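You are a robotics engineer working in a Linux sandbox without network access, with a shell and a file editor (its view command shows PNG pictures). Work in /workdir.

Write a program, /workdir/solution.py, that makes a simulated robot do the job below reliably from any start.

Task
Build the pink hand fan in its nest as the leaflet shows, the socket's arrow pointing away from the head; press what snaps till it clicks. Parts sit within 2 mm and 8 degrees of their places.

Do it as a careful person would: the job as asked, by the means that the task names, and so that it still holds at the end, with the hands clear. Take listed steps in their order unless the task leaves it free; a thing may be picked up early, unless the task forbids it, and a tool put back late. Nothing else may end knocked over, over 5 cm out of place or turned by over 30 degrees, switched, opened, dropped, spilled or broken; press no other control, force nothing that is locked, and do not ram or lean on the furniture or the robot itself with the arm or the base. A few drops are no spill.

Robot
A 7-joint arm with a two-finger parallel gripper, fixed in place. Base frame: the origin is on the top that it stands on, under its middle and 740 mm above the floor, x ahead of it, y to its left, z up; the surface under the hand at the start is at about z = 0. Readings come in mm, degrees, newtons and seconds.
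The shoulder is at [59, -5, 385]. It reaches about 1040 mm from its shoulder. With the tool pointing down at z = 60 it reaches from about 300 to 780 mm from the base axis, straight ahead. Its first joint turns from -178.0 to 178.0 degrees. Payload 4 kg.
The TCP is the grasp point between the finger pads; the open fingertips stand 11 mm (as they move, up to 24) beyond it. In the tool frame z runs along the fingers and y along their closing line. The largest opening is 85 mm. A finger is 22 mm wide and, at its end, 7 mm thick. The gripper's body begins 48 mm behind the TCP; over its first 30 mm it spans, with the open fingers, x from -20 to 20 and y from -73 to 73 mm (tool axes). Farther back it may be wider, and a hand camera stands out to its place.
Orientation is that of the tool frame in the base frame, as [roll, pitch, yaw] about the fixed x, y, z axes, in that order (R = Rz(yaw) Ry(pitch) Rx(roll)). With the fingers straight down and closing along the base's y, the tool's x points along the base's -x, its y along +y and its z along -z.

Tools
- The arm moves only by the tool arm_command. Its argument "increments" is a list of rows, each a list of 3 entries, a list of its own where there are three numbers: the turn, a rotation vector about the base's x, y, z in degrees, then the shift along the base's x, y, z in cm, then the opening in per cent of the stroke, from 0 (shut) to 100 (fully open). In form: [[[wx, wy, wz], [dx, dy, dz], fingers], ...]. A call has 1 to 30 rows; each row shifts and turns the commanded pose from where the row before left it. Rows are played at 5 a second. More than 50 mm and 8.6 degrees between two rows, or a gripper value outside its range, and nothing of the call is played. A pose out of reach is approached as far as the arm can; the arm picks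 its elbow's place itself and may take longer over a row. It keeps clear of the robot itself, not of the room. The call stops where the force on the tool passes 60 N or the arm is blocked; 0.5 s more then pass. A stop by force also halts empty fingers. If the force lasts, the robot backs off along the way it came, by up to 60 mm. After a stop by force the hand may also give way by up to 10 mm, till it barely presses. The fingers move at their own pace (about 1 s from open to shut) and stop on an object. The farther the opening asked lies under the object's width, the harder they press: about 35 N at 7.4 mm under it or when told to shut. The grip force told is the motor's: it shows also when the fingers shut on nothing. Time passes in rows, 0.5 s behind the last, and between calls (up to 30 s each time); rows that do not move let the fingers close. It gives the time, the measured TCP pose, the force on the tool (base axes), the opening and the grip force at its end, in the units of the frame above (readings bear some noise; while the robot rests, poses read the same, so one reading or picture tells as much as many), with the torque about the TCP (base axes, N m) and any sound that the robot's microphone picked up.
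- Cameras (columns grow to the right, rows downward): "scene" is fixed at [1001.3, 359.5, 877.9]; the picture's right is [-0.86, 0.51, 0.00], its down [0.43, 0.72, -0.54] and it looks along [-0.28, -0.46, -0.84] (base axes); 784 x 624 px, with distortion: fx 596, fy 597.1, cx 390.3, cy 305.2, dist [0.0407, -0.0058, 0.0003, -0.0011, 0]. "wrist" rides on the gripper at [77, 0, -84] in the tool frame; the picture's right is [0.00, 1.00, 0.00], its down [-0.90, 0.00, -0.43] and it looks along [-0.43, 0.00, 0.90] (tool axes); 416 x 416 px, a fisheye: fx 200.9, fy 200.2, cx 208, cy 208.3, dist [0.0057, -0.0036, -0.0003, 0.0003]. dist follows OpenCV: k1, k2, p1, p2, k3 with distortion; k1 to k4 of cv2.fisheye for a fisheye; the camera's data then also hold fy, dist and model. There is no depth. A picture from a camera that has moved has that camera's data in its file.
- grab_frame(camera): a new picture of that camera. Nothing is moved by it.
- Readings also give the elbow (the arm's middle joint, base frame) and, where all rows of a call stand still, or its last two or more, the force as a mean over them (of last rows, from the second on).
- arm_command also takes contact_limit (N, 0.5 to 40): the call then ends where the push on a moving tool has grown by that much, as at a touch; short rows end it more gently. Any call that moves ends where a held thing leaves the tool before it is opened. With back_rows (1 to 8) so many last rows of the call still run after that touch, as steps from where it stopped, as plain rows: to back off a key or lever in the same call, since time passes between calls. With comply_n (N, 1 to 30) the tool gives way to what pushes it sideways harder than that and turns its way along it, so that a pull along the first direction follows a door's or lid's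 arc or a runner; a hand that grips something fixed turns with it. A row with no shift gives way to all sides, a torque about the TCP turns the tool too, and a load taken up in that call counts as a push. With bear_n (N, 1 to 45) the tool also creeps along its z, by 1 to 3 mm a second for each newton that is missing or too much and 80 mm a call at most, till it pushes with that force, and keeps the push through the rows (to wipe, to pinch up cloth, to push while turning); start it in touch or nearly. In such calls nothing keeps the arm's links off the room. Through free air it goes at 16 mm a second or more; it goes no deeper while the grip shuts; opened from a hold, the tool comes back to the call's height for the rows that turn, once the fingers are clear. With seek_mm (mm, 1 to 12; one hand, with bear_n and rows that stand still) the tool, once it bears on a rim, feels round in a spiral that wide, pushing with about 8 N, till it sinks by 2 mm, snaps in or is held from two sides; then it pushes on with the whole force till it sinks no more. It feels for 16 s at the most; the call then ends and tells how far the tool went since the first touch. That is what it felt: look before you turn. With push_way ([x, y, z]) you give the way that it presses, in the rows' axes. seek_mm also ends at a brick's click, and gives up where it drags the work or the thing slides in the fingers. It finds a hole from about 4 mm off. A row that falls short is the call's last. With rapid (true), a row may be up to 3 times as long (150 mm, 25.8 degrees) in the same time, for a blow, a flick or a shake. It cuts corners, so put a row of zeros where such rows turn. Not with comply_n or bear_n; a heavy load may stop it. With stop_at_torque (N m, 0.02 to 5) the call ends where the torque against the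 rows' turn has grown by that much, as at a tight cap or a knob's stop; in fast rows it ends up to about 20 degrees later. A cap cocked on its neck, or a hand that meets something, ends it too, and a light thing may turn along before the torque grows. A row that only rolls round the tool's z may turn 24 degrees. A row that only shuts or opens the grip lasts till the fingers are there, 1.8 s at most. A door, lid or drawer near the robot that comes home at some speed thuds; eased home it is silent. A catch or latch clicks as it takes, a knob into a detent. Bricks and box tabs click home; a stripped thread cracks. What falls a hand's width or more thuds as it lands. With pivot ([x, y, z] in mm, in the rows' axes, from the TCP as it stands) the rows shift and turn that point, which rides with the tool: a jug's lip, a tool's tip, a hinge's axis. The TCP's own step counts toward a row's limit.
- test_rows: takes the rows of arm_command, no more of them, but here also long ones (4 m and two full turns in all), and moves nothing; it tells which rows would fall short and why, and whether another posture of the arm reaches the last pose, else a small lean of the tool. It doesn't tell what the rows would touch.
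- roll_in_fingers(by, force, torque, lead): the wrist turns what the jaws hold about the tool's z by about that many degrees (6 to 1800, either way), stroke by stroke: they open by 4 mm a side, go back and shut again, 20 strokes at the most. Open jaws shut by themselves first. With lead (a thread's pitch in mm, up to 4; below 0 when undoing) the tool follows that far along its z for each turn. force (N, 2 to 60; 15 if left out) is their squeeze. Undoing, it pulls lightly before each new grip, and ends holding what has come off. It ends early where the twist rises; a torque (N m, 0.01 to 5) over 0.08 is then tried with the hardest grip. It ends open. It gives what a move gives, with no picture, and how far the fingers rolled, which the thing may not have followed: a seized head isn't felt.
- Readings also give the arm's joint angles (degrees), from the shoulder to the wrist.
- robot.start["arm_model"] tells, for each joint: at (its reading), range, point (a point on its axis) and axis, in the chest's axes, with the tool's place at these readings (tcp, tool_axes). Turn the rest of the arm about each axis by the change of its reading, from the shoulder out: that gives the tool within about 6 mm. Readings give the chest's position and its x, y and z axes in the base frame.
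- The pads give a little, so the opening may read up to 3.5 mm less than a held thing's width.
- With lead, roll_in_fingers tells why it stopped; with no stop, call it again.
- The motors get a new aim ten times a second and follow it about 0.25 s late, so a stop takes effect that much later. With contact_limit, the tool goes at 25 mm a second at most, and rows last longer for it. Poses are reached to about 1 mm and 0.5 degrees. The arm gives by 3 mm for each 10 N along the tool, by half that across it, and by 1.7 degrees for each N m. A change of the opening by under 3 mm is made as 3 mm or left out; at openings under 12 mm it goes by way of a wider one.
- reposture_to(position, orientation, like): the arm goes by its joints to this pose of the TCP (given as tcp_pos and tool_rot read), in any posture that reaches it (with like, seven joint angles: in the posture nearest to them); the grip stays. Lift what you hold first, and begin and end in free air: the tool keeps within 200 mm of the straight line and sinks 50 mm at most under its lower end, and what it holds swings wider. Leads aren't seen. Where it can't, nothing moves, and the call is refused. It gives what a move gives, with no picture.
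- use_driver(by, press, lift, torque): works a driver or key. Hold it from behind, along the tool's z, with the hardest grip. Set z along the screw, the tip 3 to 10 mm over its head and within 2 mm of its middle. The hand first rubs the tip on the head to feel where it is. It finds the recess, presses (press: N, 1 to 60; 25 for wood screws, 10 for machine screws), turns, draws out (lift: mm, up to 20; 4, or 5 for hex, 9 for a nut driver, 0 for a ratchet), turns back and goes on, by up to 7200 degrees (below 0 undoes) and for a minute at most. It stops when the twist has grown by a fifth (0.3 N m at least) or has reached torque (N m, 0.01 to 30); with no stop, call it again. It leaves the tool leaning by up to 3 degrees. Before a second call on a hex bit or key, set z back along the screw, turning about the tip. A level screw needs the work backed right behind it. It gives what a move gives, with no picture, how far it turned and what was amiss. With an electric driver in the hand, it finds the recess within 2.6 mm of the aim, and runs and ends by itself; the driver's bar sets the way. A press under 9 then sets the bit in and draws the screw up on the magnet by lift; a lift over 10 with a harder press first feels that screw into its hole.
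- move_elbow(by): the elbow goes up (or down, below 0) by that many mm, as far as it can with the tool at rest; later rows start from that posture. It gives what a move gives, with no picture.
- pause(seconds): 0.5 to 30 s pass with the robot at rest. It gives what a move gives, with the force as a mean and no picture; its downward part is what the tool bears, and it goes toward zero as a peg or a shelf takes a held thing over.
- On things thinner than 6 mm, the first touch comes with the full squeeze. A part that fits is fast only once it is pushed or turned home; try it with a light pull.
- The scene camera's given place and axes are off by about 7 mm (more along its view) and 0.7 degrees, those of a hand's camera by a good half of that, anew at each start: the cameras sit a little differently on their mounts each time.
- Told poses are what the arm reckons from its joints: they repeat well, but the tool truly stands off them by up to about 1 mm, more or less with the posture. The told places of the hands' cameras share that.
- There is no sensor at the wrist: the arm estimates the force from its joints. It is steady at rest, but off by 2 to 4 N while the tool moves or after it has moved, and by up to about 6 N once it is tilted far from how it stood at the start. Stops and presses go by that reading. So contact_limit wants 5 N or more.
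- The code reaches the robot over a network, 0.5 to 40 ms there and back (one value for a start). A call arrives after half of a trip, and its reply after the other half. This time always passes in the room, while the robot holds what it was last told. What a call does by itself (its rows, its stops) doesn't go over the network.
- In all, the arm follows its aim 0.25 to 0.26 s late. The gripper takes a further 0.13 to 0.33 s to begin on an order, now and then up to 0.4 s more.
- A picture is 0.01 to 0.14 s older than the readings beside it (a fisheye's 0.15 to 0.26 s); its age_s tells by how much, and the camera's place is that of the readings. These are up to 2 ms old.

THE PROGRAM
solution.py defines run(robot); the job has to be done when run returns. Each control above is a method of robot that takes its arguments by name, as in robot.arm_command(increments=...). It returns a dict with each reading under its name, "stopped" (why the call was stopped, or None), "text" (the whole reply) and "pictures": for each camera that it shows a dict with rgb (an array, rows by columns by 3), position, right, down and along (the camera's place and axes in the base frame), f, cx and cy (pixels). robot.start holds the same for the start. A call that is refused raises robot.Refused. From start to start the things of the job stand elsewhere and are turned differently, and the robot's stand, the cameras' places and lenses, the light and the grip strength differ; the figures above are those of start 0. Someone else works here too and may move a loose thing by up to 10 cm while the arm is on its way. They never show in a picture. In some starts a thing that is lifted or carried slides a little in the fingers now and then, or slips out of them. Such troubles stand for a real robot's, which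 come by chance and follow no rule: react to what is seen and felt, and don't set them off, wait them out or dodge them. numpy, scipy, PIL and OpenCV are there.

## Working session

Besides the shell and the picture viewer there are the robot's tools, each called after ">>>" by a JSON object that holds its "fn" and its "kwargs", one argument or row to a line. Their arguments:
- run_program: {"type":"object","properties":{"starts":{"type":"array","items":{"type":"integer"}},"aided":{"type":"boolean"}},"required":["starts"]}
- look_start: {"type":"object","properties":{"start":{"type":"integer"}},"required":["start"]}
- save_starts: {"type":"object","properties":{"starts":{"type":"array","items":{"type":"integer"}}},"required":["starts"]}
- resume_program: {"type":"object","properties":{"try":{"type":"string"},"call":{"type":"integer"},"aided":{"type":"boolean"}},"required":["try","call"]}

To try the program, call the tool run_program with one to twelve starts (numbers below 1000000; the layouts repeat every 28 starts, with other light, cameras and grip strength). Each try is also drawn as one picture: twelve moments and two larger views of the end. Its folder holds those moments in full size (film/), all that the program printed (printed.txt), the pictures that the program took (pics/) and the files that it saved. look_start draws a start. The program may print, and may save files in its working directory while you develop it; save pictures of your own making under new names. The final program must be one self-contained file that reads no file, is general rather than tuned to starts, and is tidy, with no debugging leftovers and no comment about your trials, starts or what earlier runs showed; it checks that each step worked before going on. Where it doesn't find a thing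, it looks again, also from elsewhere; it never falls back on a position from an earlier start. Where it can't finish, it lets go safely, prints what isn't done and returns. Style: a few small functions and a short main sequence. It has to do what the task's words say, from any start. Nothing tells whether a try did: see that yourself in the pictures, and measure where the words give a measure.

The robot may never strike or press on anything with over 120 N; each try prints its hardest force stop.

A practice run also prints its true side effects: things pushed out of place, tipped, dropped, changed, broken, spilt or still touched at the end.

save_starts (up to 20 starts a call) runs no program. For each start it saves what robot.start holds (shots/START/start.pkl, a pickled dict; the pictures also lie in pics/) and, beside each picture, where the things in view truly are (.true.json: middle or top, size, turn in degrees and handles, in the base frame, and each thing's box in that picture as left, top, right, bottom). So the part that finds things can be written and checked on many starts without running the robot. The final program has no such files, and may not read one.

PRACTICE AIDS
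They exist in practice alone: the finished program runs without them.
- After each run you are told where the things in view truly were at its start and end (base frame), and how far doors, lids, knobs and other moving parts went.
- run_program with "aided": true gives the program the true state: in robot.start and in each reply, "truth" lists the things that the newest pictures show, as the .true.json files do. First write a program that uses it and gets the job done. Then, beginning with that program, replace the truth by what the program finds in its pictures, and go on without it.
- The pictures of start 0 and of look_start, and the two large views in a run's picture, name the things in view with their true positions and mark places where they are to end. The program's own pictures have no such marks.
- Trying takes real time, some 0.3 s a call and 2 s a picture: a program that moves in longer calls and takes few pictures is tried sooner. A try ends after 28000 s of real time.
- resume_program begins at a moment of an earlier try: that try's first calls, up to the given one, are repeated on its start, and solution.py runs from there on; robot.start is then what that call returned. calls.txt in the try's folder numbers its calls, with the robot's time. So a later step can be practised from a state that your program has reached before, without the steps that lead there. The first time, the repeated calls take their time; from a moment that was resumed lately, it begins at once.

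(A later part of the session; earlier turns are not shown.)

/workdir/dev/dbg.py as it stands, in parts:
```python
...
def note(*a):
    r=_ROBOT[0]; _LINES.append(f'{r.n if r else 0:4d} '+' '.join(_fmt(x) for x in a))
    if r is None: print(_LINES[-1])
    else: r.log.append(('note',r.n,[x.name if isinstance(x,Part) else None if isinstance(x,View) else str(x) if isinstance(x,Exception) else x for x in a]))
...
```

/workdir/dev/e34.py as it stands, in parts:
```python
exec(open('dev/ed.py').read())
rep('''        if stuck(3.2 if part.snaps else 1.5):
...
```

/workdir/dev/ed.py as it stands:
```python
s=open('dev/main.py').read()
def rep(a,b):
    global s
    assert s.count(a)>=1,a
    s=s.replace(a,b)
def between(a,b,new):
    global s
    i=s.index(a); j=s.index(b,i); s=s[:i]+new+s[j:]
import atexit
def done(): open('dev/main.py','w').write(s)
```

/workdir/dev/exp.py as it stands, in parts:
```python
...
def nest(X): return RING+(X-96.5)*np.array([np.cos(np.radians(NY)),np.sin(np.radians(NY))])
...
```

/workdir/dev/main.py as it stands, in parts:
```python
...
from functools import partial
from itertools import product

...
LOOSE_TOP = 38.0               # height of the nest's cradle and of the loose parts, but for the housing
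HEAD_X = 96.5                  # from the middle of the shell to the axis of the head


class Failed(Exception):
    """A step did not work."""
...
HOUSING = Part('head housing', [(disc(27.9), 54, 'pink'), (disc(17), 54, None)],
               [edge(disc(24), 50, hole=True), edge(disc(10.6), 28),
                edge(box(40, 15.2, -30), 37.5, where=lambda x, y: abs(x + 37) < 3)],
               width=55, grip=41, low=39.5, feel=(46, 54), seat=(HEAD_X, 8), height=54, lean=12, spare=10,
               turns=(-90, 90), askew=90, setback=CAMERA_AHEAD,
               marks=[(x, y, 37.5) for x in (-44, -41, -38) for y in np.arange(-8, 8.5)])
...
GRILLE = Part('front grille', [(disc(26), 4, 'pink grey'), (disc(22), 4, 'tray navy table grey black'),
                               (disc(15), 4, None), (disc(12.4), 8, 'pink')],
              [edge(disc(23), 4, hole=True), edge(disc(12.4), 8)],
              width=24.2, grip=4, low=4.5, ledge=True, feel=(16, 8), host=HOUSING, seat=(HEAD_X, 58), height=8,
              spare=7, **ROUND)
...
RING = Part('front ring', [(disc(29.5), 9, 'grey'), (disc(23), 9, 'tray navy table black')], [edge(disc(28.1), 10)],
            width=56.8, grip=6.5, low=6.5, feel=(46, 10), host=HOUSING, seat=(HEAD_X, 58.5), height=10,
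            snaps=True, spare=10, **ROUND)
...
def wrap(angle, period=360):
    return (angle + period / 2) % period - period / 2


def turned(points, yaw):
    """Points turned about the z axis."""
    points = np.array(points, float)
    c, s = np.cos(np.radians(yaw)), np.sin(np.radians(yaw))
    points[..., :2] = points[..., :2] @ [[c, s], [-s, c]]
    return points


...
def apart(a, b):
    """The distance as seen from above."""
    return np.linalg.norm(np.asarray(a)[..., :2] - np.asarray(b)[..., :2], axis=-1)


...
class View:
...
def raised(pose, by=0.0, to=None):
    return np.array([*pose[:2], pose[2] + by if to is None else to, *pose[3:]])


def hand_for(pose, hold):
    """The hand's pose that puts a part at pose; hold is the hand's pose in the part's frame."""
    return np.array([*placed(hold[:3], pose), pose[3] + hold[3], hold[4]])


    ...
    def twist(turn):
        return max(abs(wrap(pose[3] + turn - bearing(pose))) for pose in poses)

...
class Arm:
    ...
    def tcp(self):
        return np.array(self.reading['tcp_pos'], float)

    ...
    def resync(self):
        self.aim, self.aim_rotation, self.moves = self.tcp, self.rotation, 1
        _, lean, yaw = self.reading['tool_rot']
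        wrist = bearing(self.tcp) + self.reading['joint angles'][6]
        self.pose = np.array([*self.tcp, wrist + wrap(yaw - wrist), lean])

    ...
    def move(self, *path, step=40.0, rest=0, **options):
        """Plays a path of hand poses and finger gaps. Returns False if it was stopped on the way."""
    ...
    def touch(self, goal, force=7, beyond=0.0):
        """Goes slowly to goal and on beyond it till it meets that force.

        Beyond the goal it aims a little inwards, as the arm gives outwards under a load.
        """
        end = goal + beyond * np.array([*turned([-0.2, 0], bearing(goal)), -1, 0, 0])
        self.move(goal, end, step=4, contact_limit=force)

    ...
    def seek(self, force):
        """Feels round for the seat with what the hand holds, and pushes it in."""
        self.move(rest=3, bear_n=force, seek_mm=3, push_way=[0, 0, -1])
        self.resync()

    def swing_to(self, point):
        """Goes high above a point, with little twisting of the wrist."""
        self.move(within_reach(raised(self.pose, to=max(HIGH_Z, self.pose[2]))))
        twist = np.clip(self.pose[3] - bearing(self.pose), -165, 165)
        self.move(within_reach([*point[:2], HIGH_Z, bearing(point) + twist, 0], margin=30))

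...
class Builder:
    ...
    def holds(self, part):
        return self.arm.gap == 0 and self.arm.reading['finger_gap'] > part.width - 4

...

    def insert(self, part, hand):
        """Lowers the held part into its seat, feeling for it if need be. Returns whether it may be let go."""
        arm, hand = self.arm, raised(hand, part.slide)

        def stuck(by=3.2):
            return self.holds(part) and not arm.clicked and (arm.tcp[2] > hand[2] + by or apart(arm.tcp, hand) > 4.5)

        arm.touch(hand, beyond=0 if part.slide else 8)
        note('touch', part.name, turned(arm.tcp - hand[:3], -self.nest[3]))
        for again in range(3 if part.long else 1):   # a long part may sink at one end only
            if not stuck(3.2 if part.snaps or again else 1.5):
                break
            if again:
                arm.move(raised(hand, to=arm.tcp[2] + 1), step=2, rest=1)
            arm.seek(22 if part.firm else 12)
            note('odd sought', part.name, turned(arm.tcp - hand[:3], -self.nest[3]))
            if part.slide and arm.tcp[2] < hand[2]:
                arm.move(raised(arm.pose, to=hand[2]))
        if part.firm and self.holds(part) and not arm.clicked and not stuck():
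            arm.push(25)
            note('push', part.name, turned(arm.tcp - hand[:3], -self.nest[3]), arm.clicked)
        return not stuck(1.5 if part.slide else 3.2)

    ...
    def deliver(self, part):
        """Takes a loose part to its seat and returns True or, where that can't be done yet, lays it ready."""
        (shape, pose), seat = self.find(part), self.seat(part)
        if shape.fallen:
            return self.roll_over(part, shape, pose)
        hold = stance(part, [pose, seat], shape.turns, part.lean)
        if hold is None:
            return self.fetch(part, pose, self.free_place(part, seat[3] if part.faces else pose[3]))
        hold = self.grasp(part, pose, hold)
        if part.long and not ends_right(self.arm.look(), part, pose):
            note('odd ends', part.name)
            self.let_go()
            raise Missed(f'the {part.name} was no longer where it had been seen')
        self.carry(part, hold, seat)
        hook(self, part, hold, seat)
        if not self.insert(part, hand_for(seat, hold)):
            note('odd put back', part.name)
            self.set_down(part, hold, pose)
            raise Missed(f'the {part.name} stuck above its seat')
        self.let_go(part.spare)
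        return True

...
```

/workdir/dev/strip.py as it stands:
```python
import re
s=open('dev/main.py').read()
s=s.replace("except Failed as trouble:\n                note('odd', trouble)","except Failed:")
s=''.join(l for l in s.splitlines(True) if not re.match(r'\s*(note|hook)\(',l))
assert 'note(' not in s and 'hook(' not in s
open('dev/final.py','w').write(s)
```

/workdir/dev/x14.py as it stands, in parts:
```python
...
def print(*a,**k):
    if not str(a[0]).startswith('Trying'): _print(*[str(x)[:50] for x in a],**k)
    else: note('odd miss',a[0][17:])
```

```bash
cd /workdir && cp dev/main.py dev/main_v10.py && cat > dev/e35.py <<'EOF'
exec(open('dev/ed.py').read())
rep("""HEAD_X = 96.5                  # from the middle of the shell to the axis of the head
""","""HEAD_X = 96.5                  # from the middle of the shell to the axis of the head
TWISTS = (1, 2, *range(-1, -10, -1), *range(2, 10), 0)
DABS = sorted(product(1.3 * np.arange(-3, 4), (-1.2, 0, 1.2)), key=lambda p: np.hypot(p[0], 2 * p[1]))[:17] + [(0, 0)]
""")
rep("""    def swing_to(self, point):
""","""    def twist(self, poses):
        \"\"\"Turns what the hand holds through those poses under a light push, and lowers it where it sinks.\"\"\"
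        start = self.tcp[2]
        for pose in poses:
            self.move(raised(pose, to=self.pose[2]), rest=1, bear_n=7, push_way=[0, 0, -1])
            self.resync()
            if self.tcp[2] < start - 2.5:
                break
        self.touch(pose, beyond=8)

    def dab(self, goal):
        \"\"\"Lifts what the hand holds a little and lowers it again at goal.\"\"\"
        self.move(raised(self.pose, 4), raised(goal, to=self.pose[2] + 4), step=4, rest=2)
        self.touch(goal, beyond=8)

    def swing_to(self, point):
""")
between("    def insert(self, part, hand):","        if part.firm and self.holds(part)",'''    def insert(self, part, hold):
        """Lowers the held part into its seat, feeling for it if need be. Returns whether it may be let go."""
        arm, seat = self.arm, self.seat(part)
        hand = raised(hand_for(seat, hold), part.slide)

        def stuck(by=3.2):
            return self.holds(part) and not arm.clicked and (arm.tcp[2] > hand[2] + by or apart(arm.tcp, hand) > 4.5)

        arm.touch(hand, beyond=0 if part.slide else 8)
        note('touch', part.name, turned(arm.tcp - hand[:3], -self.nest[3]))
        if part in (GRILLE, RING):   # feeling round would drag the light housing along
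            for shift in takewhile(lambda _: stuck(1.5), DABS):
                arm.dab(hand + [*turned(shift, hand[3]), 0, 0, 0])
                note('odd dabbed', part.name, shift, turned(arm.tcp - hand[:3], -self.nest[3]))
            return not stuck()
        if part is HOUSING and stuck(5):   # its neck rests beside the shell's notch
            arm.twist([hand_for(seat + [0, 0, 0, turn], hold) for turn in TWISTS])
            note('odd twisted', part.name, turned(arm.tcp - hand[:3], -self.nest[3]), wrap(arm.pose[3] - hand[3]))
        for again in range(3 if part.long else 1):   # a long part may sink at one end only
            if not stuck(3.2 if part.snaps or again else 1.5):
                break
            if again:
                arm.move(raised(hand, to=arm.tcp[2] + 1), step=2, rest=1)
            arm.seek(22 if part.firm else 12)
            note('odd sought', part.name, turned(arm.tcp - hand[:3], -self.nest[3]))
            if part.slide and arm.tcp[2] < hand[2]:
                arm.move(raised(arm.pose, to=hand[2]))
''')
rep("if not self.insert(part, hand_for(seat, hold)):","if not self.insert(part, hold):")
rep("from itertools import product","from itertools import product, takewhile")
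done()
EOF
python3 dev/e35.py && cat dev/main.py dev/dbg.py > solution.py && python3 -c "import solution; print(solution.DABS)"; cat dev/summ.py
```

```text
[(np.float64(0.0), 0), (np.float64(-1.3), 0), (np.float64(1.3), 0), (np.float64(0.0), -1.2), (np.float64(0.0), 1.2), (np.float64(-2.6), 0), (np.float64(2.6), 0), (np.float64(-1.3), -1.2), (np.float64(-1.3), 1.2), (np.float64(1.3), -1.2), (np.float64(1.3), 1.2), (np.float64(-2.6), -1.2), (np.float64(-2.6), 1.2), (np.float64(2.6), -1.2), (np.float64(2.6), 1.2), (np.float64(-3.9000000000000004), 0), (np.float64(3.9000000000000004), 0), (0, 0)]
import sys,pickle,glob,re,numpy as np
sys.path.insert(0,'dev')
for d in sorted(glob.glob(f'runs/{sys.argv[1]}*')):
    try: L=open(d+'/log.txt').read().split('\n')
    except Exception as e: print(d,'no log'); continue
    out=[]
    for l in L:
        w=l.split()
        if len(w)<2: continue
        nums=[float(x) for x in re.findall(r'-?\d+\.\d+',l)]
        k=w[1]; show=False
        if k in('STOP','REACH','lost','odd'): show=True
        if k=='HEARD' and 'snap' not in l: show=True
        if k=='fit' and nums[0]<.56: show=True
        if k=='match' and nums[0]<.55: show=True
        if k=='touch' and nums[2]>2.3: show=True
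        if k=='push' and (nums[2]>1.4 or 'False' in l): show=True
        if k=='check' and (max(abs(nums[0])-(2 if 'block' in l else 0),abs(nums[1]))>1.6 or nums[-1]<.5): show=True
        if k=='grasp' and abs(nums[2])>(3 if 'ring' in l else 1.6): show=True
        if k=='pressed' and abs(nums[0])>1.0: show=True
        if k=='calibrated' and nums[-1]<.93: show=True
        if show: out.append(l.strip())
    n=sum(' grasp ' in l for l in L); print('==',d,'grasps',n,L[-2],open(d+'/printed.txt').read().strip()[:70]); print('\n'.join('   '+o for o in out[:int(sys.argv[2]) if len(sys.argv)>2 else 14]))
```

>>> {"fn": "run_program", "kwargs": {
  "starts": [159,166,167,170,171,172,173,174,175,176,177,178]
}}

```text
start 159: the program ran to its end; ended at 477 s after 267 calls; force stops 0; side effects: none; picture: runs/071_start159/film.png
truly, at the start (base frame, mm): ribbed handle shell middle [702.0, -218.0, 11.0], turned 89.0 degrees; charging socket block middle [699.0, -328.0, 14.0], turned 89.0 degrees; fan battery cell middle [547.0, 69.0, 9.0], turned 100.0 degrees; switch board middle [635.0, -171.0, 10.0], turned 89.0 degrees; head housing middle [720.0, 276.0, 31.0], turned 118.0 degrees; small motor middle [689.0, 366.0, 19.0], turned 118.0 degrees; front grille middle [612.0, 203.0, 8.0], turned 118.0 degrees; cell clip middle [633.0, -241.0, 11.0], turned 89.0 degrees; button cap middle [631.0, -311.0, 10.0], turned 89.0 degrees; loose impeller middle [638.0, 324.0, 12.0], turned 118.0 degrees; display cap middle [668.0, 236.0, 8.0], turned 118.0 degrees; front ring middle [567.0, 282.0, 9.0], turned 118.0 degrees; handle cover middle [568.0, -240.0, 13.0], turned 89.0 degrees; hand fan leaflet middle [367.0, -92.0, 133.0], turned 95.0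 degrees; handle parts tray middle [636.0, -241.0, 7.0], turned 89.0 degrees
truly, at the end (base frame, mm): ribbed handle shell middle [665.0, -13.0, 32.0], turned 90.0 degrees; head housing middle [665.0, 74.0, 35.0], turned 89.0 degrees; front grille middle [666.0, 83.0, 62.0], turned 89.0 degrees; button cap middle [664.0, 22.0, 47.0], turned 90.0 degrees; loose impeller middle [665.0, 83.0, 49.0], turned 88.0 degrees; display cap middle [666.0, 83.0, 65.0], turned 89.0 degrees; front ring middle [665.0, 83.0, 63.0], turned 88.0 degrees; handle cover middle [665.0, -13.0, 42.0], turned 90.0 degrees; handle parts tray middle [636.0, -241.0, 7.0], turned 89.0 degrees; hand fan leaflet middle [367.0, -92.0, 133.0], turned 95.0 degrees; head parts tray middle [648.0, 274.0, 7.0], turned 118.0 degrees
The fan is built.

start 166: the program ran to its end; ended at 489 s after 277 calls; force stops 0; side effects: none; picture: runs/071_start166/film.png
truly, at the start (base frame, mm): ribbed handle shell middle [680.0, -323.0, 11.0], turned 90.0 degrees; charging socket block middle [680.0, -433.0, 14.0], turned 90.0 degrees; fan battery cell middle [516.0, -154.0, 9.0], turned 99.0 degrees; switch board middle [612.0, -278.0, 10.0], turned 90.0 degrees; head housing middle [758.0, 152.0, 31.0], turned 100.0 degrees; small motor middle [756.0, 248.0, 19.0], turned 100.0 degrees; front grille middle [632.0, 116.0, 8.0], turned 100.0 degrees; cell clip middle [612.0, -348.0, 11.0], turned 90.0 degrees; button cap middle [612.0, -418.0, 10.0], turned 90.0 degrees; loose impeller middle [694.0, 223.0, 12.0], turned 100.0 degrees; display cap middle [696.0, 130.0, 8.0], turned 100.0 degrees; front ring middle [613.0, 204.0, 9.0], turned 100.0 degrees; handle cover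 middle [547.0, -348.0, 13.0], turned 90.0 degrees; hand fan leaflet middle [358.0, -151.0, 133.0], turned 83.0 degrees; handle parts tray middle [615.0, -348.0, 7.0], turned 90.0 degrees; head parts tray middle [688.0, 172.0, 7.0], turned 100.0 degrees
truly, at the end (base frame, mm): ribbed handle shell middle [665.0, -112.0, 32.0], turned 90.0 degrees; head housing middle [665.0, -26.0, 35.0], turned 91.0 degrees; front grille middle [665.0, -17.0, 62.0], turned 90.0 degrees; button cap middle [665.0, -78.0, 47.0], turned 90.0 degrees; loose impeller middle [664.0, -17.0, 49.0], turned 90.0 degrees; display cap middle [665.0, -17.0, 65.0], turned 91.0 degrees; front ring middle [665.0, -16.0, 63.0], turned 91.0 degrees; handle cover middle [665.0, -112.0, 42.0], turned 90.0 degrees; handle parts tray middle [615.0, -348.0, 7.0], turned 90.0 degrees; hand fan leaflet middle [358.0, -151.0, 133.0], turned 83.0 degrees; head parts tray middle [688.0, 172.0, 7.0], turned 100.0 degrees
The fan is built.

start 167: the program ran to its end; ended at 468 s after 255 calls; force stops 0; side effects: none; picture: runs/071_start167/film.png
truly, at the start (base frame, mm): ribbed handle shell middle [615.0, -319.0, 11.0], turned 88.0 degrees; charging socket block middle [612.0, -429.0, 14.0], turned 88.0 degrees; fan battery cell middle [512.0, -143.0, 12.0], turned 90.0 degrees; switch board middle [549.0, -272.0, 10.0], turned 88.0 degrees; head housing middle [711.0, 205.0, 31.0], turned 113.0 degrees; small motor middle [688.0, 298.0, 19.0], turned 113.0 degrees; front grille middle [596.0, 143.0, 8.0], turned 113.0 degrees; cell clip middle [546.0, -342.0, 11.0], turned 88.0 degrees; button cap middle [544.0, -412.0, 10.0], turned 88.0 degrees; loose impeller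 middle [633.0, 261.0, 12.0], turned 113.0 degrees; display cap middle [655.0, 170.0, 8.0], turned 113.0 degrees; front ring middle [558.0, 225.0, 9.0], turned 113.0 degrees; handle cover middle [482.0, -340.0, 13.0], turned 88.0 degrees; handle parts tray middle [549.0, -342.0, 7.0], turned 88.0 degrees; hand fan leaflet middle [315.0, -32.0, 133.0], turned 90.0 degrees
truly, at the end (base frame, mm): ribbed handle shell middle [615.0, -112.0, 32.0], turned 90.0 degrees; head housing middle [615.0, -26.0, 35.0], turned 89.0 degrees; front grille middle [615.0, -17.0, 62.0], turned 89.0 degrees; button cap middle [615.0, -78.0, 47.0], turned 90.0 degrees; loose impeller middle [615.0, -16.0, 49.0], turned 89.0 degrees; display cap middle [615.0, -17.0, 65.0], turned 90.0 degrees; front ring middle [615.0, -16.0, 63.0], turned 88.0 degrees; handle cover middle [615.0, -112.0, 42.0], turned 91.0 degrees; handle parts tray middle [549.0, -342.0, 7.0], turned 88.0 degrees; hand fan leaflet middle [315.0, -32.0, 133.0], turned 90.0 degrees; head parts tray middle [638.0, 209.0, 7.0], turned 113.0 degrees
The fan is built.

start 170: the program ran to its end; ended at 468 s after 273 calls; force stops 0; side effects: none; picture: runs/071_start170/film.png
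truly, at the start (base frame, mm): ribbed handle shell middle [700.0, -272.0, 11.0], turned 89.0 degrees; charging socket block middle [697.0, -382.0, 14.0], turned 89.0 degrees; fan battery cell middle [459.0, -76.0, 9.0], turned 76.0 degrees; switch board middle [633.0, -226.0, 10.0], turned 89.0 degrees; head housing middle [695.0, 241.0, 31.0], turned 102.0 degrees; small motor middle [691.0, 337.0, 19.0], turned 102.0 degrees; front grille middle [570.0, 203.0, 8.0], turned 102.0 degrees; cell clip middle [631.0, -296.0, 11.0], turned 89.0 degrees; button cap middle [630.0, -366.0, 10.0], turned 89.0 degrees; loose impeller middle [629.0, 311.0, 12.0], turned 102.0 degrees; display cap middle [633.0, 218.0, 8.0], turned 102.0 degrees; front ring middle [549.0, 290.0, 9.0], turned 102.0 degrees; handle cover middle [566.0, -294.0, 13.0], turned 89.0 degrees; hand fan leaflet middle [304.0, -78.0, 133.0], turned 85.0 degrees; handle parts tray middle [634.0, -296.0, 7.0], turned 89.0 degrees
truly, at the end (base frame, mm): ribbed handle shell middle [616.0, -62.0, 32.0], turned 90.0 degrees; head housing middle [615.0, 24.0, 35.0], turned 91.0 degrees; front grille middle [615.0, 34.0, 62.0], turned 90.0 degrees; button cap middle [616.0, -28.0, 47.0], turned 90.0 degrees; loose impeller middle [615.0, 34.0, 49.0], turned 90.0 degrees; display cap middle [615.0, 34.0, 65.0], turned 90.0 degrees; front ring middle [615.0, 34.0, 63.0], turned 90.0 degrees; handle cover middle [616.0, -62.0, 42.0], turned 90.0 degrees; handle parts tray middle [634.0, -296.0, 7.0], turned 89.0 degrees; hand fan leaflet middle [304.0, -78.0, 133.0], turned 85.0 degrees; head parts tray middle [625.0, 260.0, 7.0], turned 102.0 degrees
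The fan is built.

start 171: the program ran to its end; ended at 474 s after 278 calls; force stops 0; side effects: none; picture: runs/071_start171/film.png
truly, at the start (base frame, mm): ribbed handle shell middle [733.0, -323.0, 11.0], turned 86.0 degrees; charging socket block middle [726.0, -433.0, 14.0], turned 86.0 degrees; fan battery cell middle [569.0, -42.0, 9.0], turned 110.0 degrees; switch board middle [669.0, -273.0, 10.0], turned 86.0 degrees; head housing middle [713.0, 172.0, 31.0], turned 116.0 degrees; small motor middle [685.0, 263.0, 19.0], turned 116.0 degrees; front grille middle [602.0, 103.0, 8.0], turned 116.0 degrees; cell clip middle [664.0, -343.0, 11.0], turned 86.0 degrees; button cap middle [659.0, -413.0, 10.0], turned 86.0 degrees; loose impeller middle [632.0, 223.0, 12.0], turned 116.0 degrees; display cap middle [659.0, 134.0, 8.0], turned 116.0 degrees; front ring middle [560.0, 183.0, 9.0], turned 116.0 degrees; handle cover middle [599.0, -339.0, 13.0], turned 86.0 degrees; boxed wrist strap middle [384.0, 246.0, 14.0], turned 90.0 degrees; boxed wrist strap middle [313.0, 246.0, 14.0], turned 90.0 degrees; boxed wrist strap middle [386.0, 297.0, 14.0], turned 89.0 degrees
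truly, at the end (base frame, mm): ribbed handle shell middle [715.0, -113.0, 32.0], turned 90.0 degrees; head housing middle [715.0, -26.0, 35.0], turned 90.0 degrees; front grille middle [715.0, -18.0, 62.0], turned 90.0 degrees; button cap middle [715.0, -79.0, 47.0], turned 89.0 degrees; loose impeller middle [715.0, -17.0, 49.0], turned 89.0 degrees; display cap middle [715.0, -18.0, 65.0], turned 90.0 degrees; front ring middle [715.0, -17.0, 63.0], turned 91.0 degrees; handle cover middle [715.0, -113.0, 42.0], turned 89.0 degrees; handle parts tray middle [667.0, -343.0, 7.0], turned 86.0 degrees; hand fan leaflet middle [421.0, -213.0, 133.0], turned 89.0 degrees; head parts tray middle [641.0, 172.0, 7.0], turned 116.0 degrees
The fan is built.

start 172: the program ran to its end; ended at 500 s after 296 calls; force stops 0; side effects: none; picture: runs/071_start172/film.png
truly, at the start (base frame, mm): ribbed handle shell middle [703.0, -137.0, 11.0], turned -173.0 degrees; charging socket block middle [812.0, -123.0, 14.0], turned -173.0 degrees; fan battery cell middle [463.0, -392.0, 9.0], turned 160.0 degrees; switch board middle [667.0, -210.0, 10.0], turned -173.0 degrees; head housing middle [228.0, -192.0, 31.0], turned -156.0 degrees; small motor middle [135.0, -216.0, 19.0], turned -156.0 degrees; front grille middle [291.0, -306.0, 8.0], turned -156.0 degrees; cell clip middle [736.0, -201.0, 11.0], turned -173.0 degrees; button cap middle [806.0, -193.0, 10.0], turned -173.0 degrees; loose impeller middle [173.0, -271.0, 12.0], turned -156.0 degrees; display cap middle [263.0, -247.0, 8.0], turned -156.0 degrees; front ring middle [210.0, -345.0, 9.0], turned -156.0 degrees; handle cover middle [744.0, -266.0, 13.0], turned -173.0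 degrees; handle parts tray middle [736.0, -199.0, 7.0], turned -173.0 degrees; hand fan leaflet middle [451.0, -531.0, 133.0], turned 179.0 degrees; head parts tray middle [224.0, -265.0, 7.0], turned -156.0 degrees
truly, at the end (base frame, mm): ribbed handle shell middle [513.0, -236.0, 32.0], turned 180.0 degrees; head housing middle [427.0, -236.0, 35.0], turned 180.0 degrees; front grille middle [417.0, -236.0, 62.0], turned 180.0 degrees; button cap middle [479.0, -236.0, 47.0], turned -180.0 degrees; loose impeller middle [417.0, -236.0, 49.0], turned 178.0 degrees; display cap middle [417.0, -236.0, 65.0], turned 179.0 degrees; front ring middle [417.0, -236.0, 63.0], turned 179.0 degrees; handle cover middle [513.0, -236.0, 42.0], turned 180.0 degrees; handle parts tray middle [736.0, -198.0, 7.0], turned -173.0 degrees; hand fan leaflet middle [451.0, -531.0, 133.0], turned 179.0 degrees; head parts tray middle [224.0, -265.0, 7.0], turned -156.0 degrees
The fan is built.

start 173: the program ran to its end; ended at 451 s after 266 calls; force stops 0; side effects: none; picture: runs/071_start173/film.png
truly, at the start (base frame, mm): ribbed handle shell middle [682.0, -316.0, 11.0], turned 89.0 degrees; charging socket block middle [681.0, -426.0, 14.0], turned 89.0 degrees; fan battery cell middle [505.0, -94.0, 9.0], turned 87.0 degrees; switch board middle [615.0, -271.0, 10.0], turned 89.0 degrees; head housing middle [672.0, 157.0, 31.0], turned 89.0 degrees; small motor middle [688.0, 251.0, 19.0], turned 89.0 degrees; front grille middle [541.0, 147.0, 8.0], turned 89.0 degrees; cell clip middle [614.0, -341.0, 11.0], turned 89.0 degrees; button cap middle [614.0, -411.0, 10.0], turned 89.0 degrees; loose impeller middle [623.0, 239.0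, 12.0], turned 89.0 degrees; display cap middle [606.0, 148.0, 8.0], turned 89.0 degrees; front ring middle [540.0, 237.0, 9.0], turned 89.0 degrees; handle cover middle [549.0, -340.0, 13.0], turned 89.0 degrees; hand fan leaflet middle [366.0, -81.0, 133.0], turned 91.0 degrees; handle parts tray middle [617.0, -341.0, 7.0], turned 89.0 degrees
truly, at the end (base frame, mm): ribbed handle shell middle [665.0, -113.0, 32.0], turned 90.0 degrees; head housing middle [665.0, -27.0, 35.0], turned 90.0 degrees; front grille middle [666.0, -17.0, 62.0], turned 89.0 degrees; button cap middle [665.0, -79.0, 47.0], turned 90.0 degrees; loose impeller middle [665.0, -17.0, 49.0], turned 89.0 degrees; display cap middle [666.0, -17.0, 65.0], turned 89.0 degrees; front ring middle [665.0, -17.0, 63.0], turned 89.0 degrees; handle cover middle [665.0, -113.0, 42.0], turned 90.0 degrees; handle parts tray middle [617.0, -341.0, 7.0], turned 89.0 degrees; hand fan leaflet middle [366.0, -81.0, 133.0], turned 91.0 degrees; head parts tray middle [607.0, 191.0, 7.0], turned 89.0 degrees
The fan is built.

start 174: the program ran to its end; ended at 467 s after 266 calls; force stops 0; side effects: none; picture: runs/071_start174/film.png
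truly, at the start (base frame, mm): ribbed handle shell middle [680.0, -223.0, 11.0], turned 90.0 degrees; charging socket block middle [680.0, -333.0, 14.0], turned 90.0 degrees; fan battery cell middle [562.0, -43.0, 12.0], turned 90.0 degrees; switch board middle [612.0, -178.0, 10.0], turned 90.0 degrees; head housing middle [724.0, 276.0, 31.0], turned 112.0 degrees; small motor middle [703.0, 370.0, 19.0], turned 112.0 degrees; front grille middle [608.0, 217.0, 8.0], turned 112.0 degrees; cell clip middle [612.0, -248.0, 11.0], turned 90.0 degrees; button cap middle [612.0, -318.0, 10.0], turned 90.0 degrees; loose impeller middle [647.0, 334.0, 12.0], turned 112.0 degrees; display cap middle [667.0, 243.0, 8.0], turned 112.0 degrees; front ring middle [572.0, 299.0, 9.0], turned 112.0 degrees; handle cover middle [547.0, -248.0, 13.0], turned 90.0 degrees; hand fan leaflet middle [344.0, -73.0, 133.0], turned 87.0 degrees; handle parts tray middle [615.0, -248.0, 7.0], turned 90.0 degrees; head parts tray middle [651.0, 283.0, 7.0], turned 112.0 degrees
truly, at the end (base frame, mm): ribbed handle shell middle [665.0, -13.0, 32.0], turned 90.0 degrees; head housing middle [665.0, 73.0, 35.0], turned 89.0 degrees; front grille middle [665.0, 83.0, 62.0], turned 88.0 degrees; button cap middle [665.0, 21.0, 47.0], turned 89.0 degrees; loose impeller middle [665.0, 83.0, 49.0], turned 88.0 degrees; display cap middle [666.0, 83.0, 66.0], turned 89.0 degrees; front ring middle [665.0, 83.0, 63.0], turned 89.0 degrees; handle cover middle [665.0, -13.0, 42.0], turned 90.0 degrees; handle parts tray middle [615.0, -248.0, 7.0], turned 90.0 degrees; hand fan leaflet middle [344.0, -73.0, 133.0], turned 87.0 degrees; head parts tray middle [651.0, 283.0, 7.0], turned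 112.0 degrees
The fan is built.

start 175: the program ran to its end; ended at 443 s after 265 calls; force stops 0; side effects: none; picture: runs/071_start175/film.png
truly, at the start (base frame, mm): ribbed handle shell middle [684.0, -226.0, 11.0], turned 87.0 degrees; charging socket block middle [678.0, -335.0, 14.0], turned 87.0 degrees; fan battery cell middle [530.0, 88.0, 9.0], turned 58.0 degrees; switch board middle [618.0, -177.0, 10.0], turned 87.0 degrees; head housing middle [651.0, 249.0, 31.0], turned 85.0 degrees; small motor middle [675.0, 341.0, 19.0], turned 85.0 degrees; front grille middle [520.0, 248.0, 8.0], turned 85.0 degrees; cell clip middle [615.0, -247.0, 11.0], turned 87.0 degrees; button cap middle [611.0, -317.0, 10.0], turned 87.0 degrees; loose impeller middle [609.0, 335.0, 12.0], turned 85.0 degrees; display cap middle [585.0, 244.0, 8.0], turned 85.0 degrees; front ring middle [526.0, 338.0, 9.0], turned 85.0 degrees; handle cover middle [550.0, -243.0, 13.0], turned 87.0 degrees; boxed wrist strap middle [334.0, 346.0, 14.0], turned 90.0 degrees; boxed wrist strap middle [336.0, 397.0, 14.0], turned 89.0 degrees; boxed wrist strap middle [336.0, 449.0, 14.0], turned 88.0 degrees
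truly, at the end (base frame, mm): ribbed handle shell middle [665.0, -13.0, 32.0], turned 90.0 degrees; head housing middle [665.0, 73.0, 35.0], turned 90.0 degrees; front grille middle [665.0, 83.0, 62.0], turned 90.0 degrees; button cap middle [665.0, 21.0, 47.0], turned 90.0 degrees; loose impeller middle [665.0, 83.0, 49.0], turned 91.0 degrees; display cap middle [665.0, 83.0, 66.0], turned 90.0 degrees; front ring middle [665.0, 83.0, 63.0], turned 89.0 degrees; handle cover middle [665.0, -14.0, 42.0], turned 90.0 degrees; handle parts tray middle [618.0, -247.0, 7.0], turned 87.0 degrees; hand fan leaflet middle [355.0, -91.0, 133.0], turned 96.0 degrees; head parts tray middle [589.0, 287.0, 7.0], turned 85.0 degrees
The fan is built.

start 176: the program ran to its end; ended at 486 s after 276 calls; force stops 0; side effects: none; picture: runs/071_start176/film.png
truly, at the start (base frame, mm): ribbed handle shell middle [682.0, -317.0, 11.0], turned 89.0 degrees; charging socket block middle [680.0, -427.0, 14.0], turned 89.0 degrees; fan battery cell middle [533.0, -40.0, 9.0], turned 78.0 degrees; switch board middle [614.0, -271.0, 10.0], turned 89.0 degrees; head housing middle [747.0, 159.0, 31.0], turned 96.0 degrees; small motor middle [752.0, 255.0, 19.0], turned 96.0 degrees; front grille middle [619.0, 133.0, 8.0], turned 96.0 degrees; cell clip middle [613.0, -341.0, 11.0], turned 89.0 degrees; button cap middle [612.0, -411.0, 10.0], turned 89.0 degrees; loose impeller middle [689.0, 235.0, 12.0], turned 96.0 degrees; display cap middle [683.0, 142.0, 8.0], turned 96.0 degrees; front ring middle [607.0, 222.0, 9.0], turned 96.0 degrees; handle cover middle [548.0, -340.0, 13.0], turned 89.0 degrees; hand fan leaflet middle [375.0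, -55.0, 133.0], turned 88.0 degrees; handle parts tray middle [616.0, -341.0, 7.0], turned 89.0 degrees
truly, at the end (base frame, mm): ribbed handle shell middle [665.0, -113.0, 32.0], turned 90.0 degrees; head housing middle [665.0, -27.0, 35.0], turned 90.0 degrees; front grille middle [665.0, -18.0, 62.0], turned 90.0 degrees; button cap middle [665.0, -79.0, 47.0], turned 90.0 degrees; loose impeller middle [665.0, -17.0, 49.0], turned 90.0 degrees; display cap middle [665.0, -18.0, 65.0], turned 90.0 degrees; front ring middle [665.0, -17.0, 63.0], turned 90.0 degrees; handle cover middle [665.0, -113.0, 42.0], turned 90.0 degrees; handle parts tray middle [616.0, -341.0, 7.0], turned 89.0 degrees; hand fan leaflet middle [375.0, -55.0, 133.0], turned 88.0 degrees; head parts tray middle [679.0, 185.0, 7.0], turned 96.0 degrees
The fan is built.

start 177: the program ran to its end; ended at 468 s after 278 calls; force stops 0; side effects: none; picture: runs/071_start177/film.png
truly, at the start (base frame, mm): ribbed handle shell middle [653.0, 274.0, 11.0], turned 136.0 degrees; charging socket block middle [732.0, 198.0, 14.0], turned 136.0 degrees; fan battery cell middle [334.0, 320.0, 9.0], turned 122.0 degrees; switch board middle [573.0, 256.0, 10.0], turned 136.0 degrees; head housing middle [405.0, 642.0, 31.0], turned 122.0 degrees; small motor middle [368.0, 730.0, 19.0], turned 122.0 degrees; front grille middle [302.0, 562.0, 8.0], turned 122.0 degrees; cell clip middle [624.0, 208.0, 11.0], turned 136.0 degrees; button cap middle [674.0, 160.0, 10.0], turned 136.0 degrees; loose impeller middle [319.0, 684.0, 12.0], turned 122.0 degrees; display cap middle [356.0, 598.0, 8.0], turned 122.0 degrees; front ring middle [251.0, 636.0, 9.0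], turned 122.0 degrees; handle cover middle [579.0, 161.0, 13.0], turned 136.0 degrees; hand fan leaflet middle [213.0, 193.0, 133.0], turned 132.0 degrees; handle parts tray middle [626.0, 210.0, 7.0], turned 136.0 degrees
truly, at the end (base frame, mm): ribbed handle shell middle [480.0, 390.0, 32.0], turned 135.0 degrees; head housing middle [418.0, 452.0, 35.0], turned 135.0 degrees; front grille middle [412.0, 458.0, 62.0], turned 135.0 degrees; button cap middle [456.0, 415.0, 47.0], turned 135.0 degrees; loose impeller middle [411.0, 458.0, 49.0], turned 135.0 degrees; display cap middle [412.0, 458.0, 65.0], turned 135.0 degrees; front ring middle [412.0, 458.0, 63.0], turned 135.0 degrees; handle cover middle [480.0, 390.0, 42.0], turned 135.0 degrees; handle parts tray middle [626.0, 210.0, 7.0], turned 136.0 degrees; hand fan leaflet middle [213.0, 193.0, 133.0], turned 132.0 degrees; head parts tray middle [333.0, 635.0, 7.0], turned 122.0 degrees
The fan is built.

start 178: the program ran to its end; ended at 523 s after 299 calls; force stops 0; side effects: none; picture: runs/071_start178/film.png
truly, at the start (base frame, mm): ribbed handle shell middle [633.0, -228.0, 11.0], turned 89.0 degrees; charging socket block middle [630.0, -338.0, 14.0], turned 89.0 degrees; fan battery cell middle [465.0, -28.0, 9.0], turned 83.0 degrees; switch board middle [566.0, -182.0, 10.0], turned 89.0 degrees; head housing middle [684.0, 220.0, 31.0], turned 76.0 degrees; small motor middle [721.0, 308.0, 19.0], turned 76.0 degrees; front grille middle [555.0, 239.0, 8.0], turned 76.0 degrees; cell clip middle [564.0, -252.0, 11.0], turned 89.0 degrees; button cap middle [563.0, -322.0, 10.0], turned 89.0 degrees; loose impeller middle [655.0, 311.0, 12.0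], turned 76.0 degrees; display cap middle [618.0, 225.0, 8.0], turned 76.0 degrees; front ring middle [574.0, 327.0, 9.0], turned 76.0 degrees; handle cover middle [499.0, -250.0, 13.0], turned 89.0 degrees; hand fan leaflet middle [304.0, 24.0, 133.0], turned 84.0 degrees; head parts tray middle [629.0, 267.0, 7.0], turned 76.0 degrees; boxed wrist strap middle [284.0, 346.0, 14.0], turned 90.0 degrees
truly, at the end (base frame, mm): ribbed handle shell middle [615.0, -13.0, 32.0], turned 90.0 degrees; head housing middle [615.0, 74.0, 35.0], turned 90.0 degrees; front grille middle [615.0, 84.0, 62.0], turned 91.0 degrees; button cap middle [614.0, 22.0, 47.0], turned 90.0 degrees; loose impeller middle [614.0, 84.0, 49.0], turned 91.0 degrees; display cap middle [615.0, 84.0, 65.0], turned 91.0 degrees; front ring middle [615.0, 84.0, 63.0], turned 91.0 degrees; handle cover middle [615.0, -13.0, 42.0], turned 90.0 degrees; handle parts tray middle [567.0, -252.0, 7.0], turned 89.0 degrees; hand fan leaflet middle [304.0, 24.0, 133.0], turned 84.0 degrees; head parts tray middle [629.0, 267.0, 7.0], turned 76.0 degrees
Trying again, as the handle cover stuck above its seat.
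The fan is built.
```

```bash
cd /workdir && python3 dev/summ.py 071 20
```

```text
== runs/071_start159 grasps 14 cpu 23 The fan is built.
   71 touch battery cell [-0.43 -0.80 2.50]
   72 odd sought battery cell [1.76 -0.49 -0.90]
   263 touch handle cover [0.08 -0.86 7.50]
   264 STOP stopped in row 3: it sank and bears again, or is held from two sides; the commanded pose is now the measured one
   264 odd sought handle cover [1.08 0.94 0.90]
== runs/071_start166 grasps 15 cpu 24 The fan is built.
   273 touch handle cover [-0.74 -0.82 6.90]
   274 STOP stopped in row 3: it sank and bears again, or is held from two sides; the commanded pose is now the measured one
   274 odd sought handle cover [0.86 -0.12 0.50]
== runs/071_start167 grasps 13 cpu 22 The fan is built.
   33 odd sought handle shell [0.70 -0.23 0.00]
   249 touch handle cover [-0.46 -0.84 6.90]
   250 odd sought handle cover [-0.87 -2.24 4.00]
   252 STOP stopped in row 3: it sank and bears again, or is held from two sides; the commanded pose is now the measured one
   252 odd sought handle cover [2.64 1.25 -0.80]
== runs/071_start170 grasps 14 cpu 23 The fan is built.
   149 touch head housing [-0.20 -1.15 6.70]
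   156 odd twisted head housing [0.29 0.35 -1.10] -4.25
   268 touch handle cover [-0.57 -1.30 6.70]
   269 STOP stopped in row 3: it sank and bears again, or is held from two sides; the commanded pose is now the measured one
   269 odd sought handle cover [1.43 -0.40 1.00]
== runs/071_start171 grasps 15 cpu 24 The fan is built.
   273 touch handle cover [0.09 -1.44 8.10]
   274 STOP stopped in row 3: it sank and bears again, or is held from two sides; the commanded pose is now the measured one
   274 odd sought handle cover [0.19 -0.14 1.50]
== runs/071_start172 grasps 16 cpu 23 The fan is built.
   165 touch head housing [0.14 -1.08 8.10]
   167 odd twisted head housing [-0.46 -0.08 0.00] 1.12
   291 touch handle cover [-0.84 0.30 6.30]
   292 STOP stopped in row 3: it sank and bears again, or is held from two sides; the commanded pose is now the measured one
   292 odd sought handle cover [1.26 0.10 1.20]
== runs/071_start173 grasps 14 cpu 25 The fan is built.
   148 touch head housing [-0.49 -0.06 6.80]
   150 odd twisted head housing [0.21 -0.05 -0.10] 1.06
== runs/071_start174 grasps 14 cpu 22 The fan is built.
   228 pressed display cap 1.08
   262 touch handle cover [0.26 -0.22 7.70]
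   263 STOP stopped in row 3: it sank and bears again, or is held from two sides; the commanded pose is now the measured one
   263 odd sought handle cover [0.36 1.08 0.30]
== runs/071_start175 grasps 13 cpu 25 The fan is built.
   83 fit cell clip 0.00 [648.6 -282.4 0.00 0.00]
   145 touch head housing [-0.13 -0.34 7.10]
   149 odd twisted head housing [-0.13 0.26 -0.20] -1.08
== runs/071_start176 grasps 15 cpu 24 The fan is built.
   272 touch handle cover [-0.56 -1.57 7.50]
   273 STOP stopped in row 3: it sank and bears again, or is held from two sides; the commanded pose is now the measured one
   273 odd sought handle cover [0.55 0.92 0.60]
== runs/071_start177 grasps 15 cpu 24 The fan is built.
   251 touch front ring [-0.25 -0.36 2.50]
   253 odd dabbed front ring [0.00 0.00] [0.17 0.07 0.90]
== runs/071_start178 grasps 15 cpu 25 Trying again, as the handle cover stuck above its seat.
The fan is bui
   136 touch head housing [0.23 -0.17 7.20]
   148 odd twisted head housing [-0.67 -0.97 -0.40] -9.44
   272 touch handle cover [-0.31 -0.66 4.20]
   273 STOP stopped in row 3: it sank and bears again, or is held from two sides; the commanded pose is now the measured one
   273 odd sought handle cover [-0.11 1.24 3.80]
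   275 odd sought handle cover [0.59 -0.96 3.50]
   277 STOP stopped in row 3: it sank and bears again, or is held from two sides; the commanded pose is now the measured one
   277 odd sought handle cover [-0.91 1.14 3.50]
   277 odd put back handle cover
   286 odd nest handle cover 23
   295 touch handle cover [0.54 -1.46 8.40]
   296 STOP stopped in row 3: it sank and bears again, or is held from two sides; the commanded pose is now the measured one
   296 odd sought handle cover [0.84 0.54 0.20]
```

View /workdir/runs/071_start178/film.png

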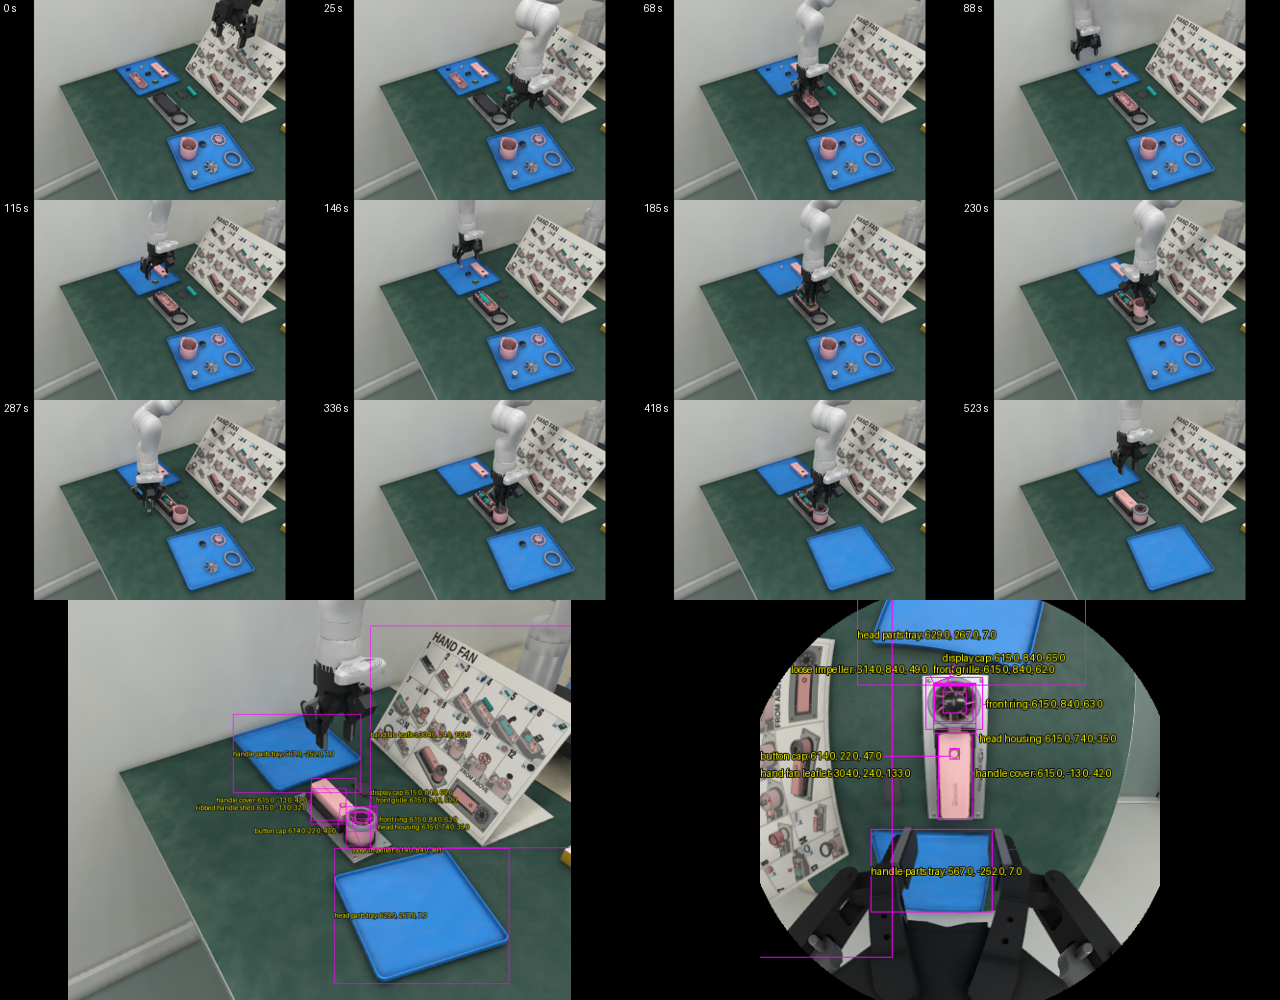

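```bash
cd /workdir && sed -i 's/^TWISTS = .*/TWISTS = (1, 2, *range(-1, -13, -1), *range(2, 13), 0)/' dev/main.py && python3 dev/strip.py && cat dev/main.py dev/dbg.py > solution.py
```

```text
(no output)
```

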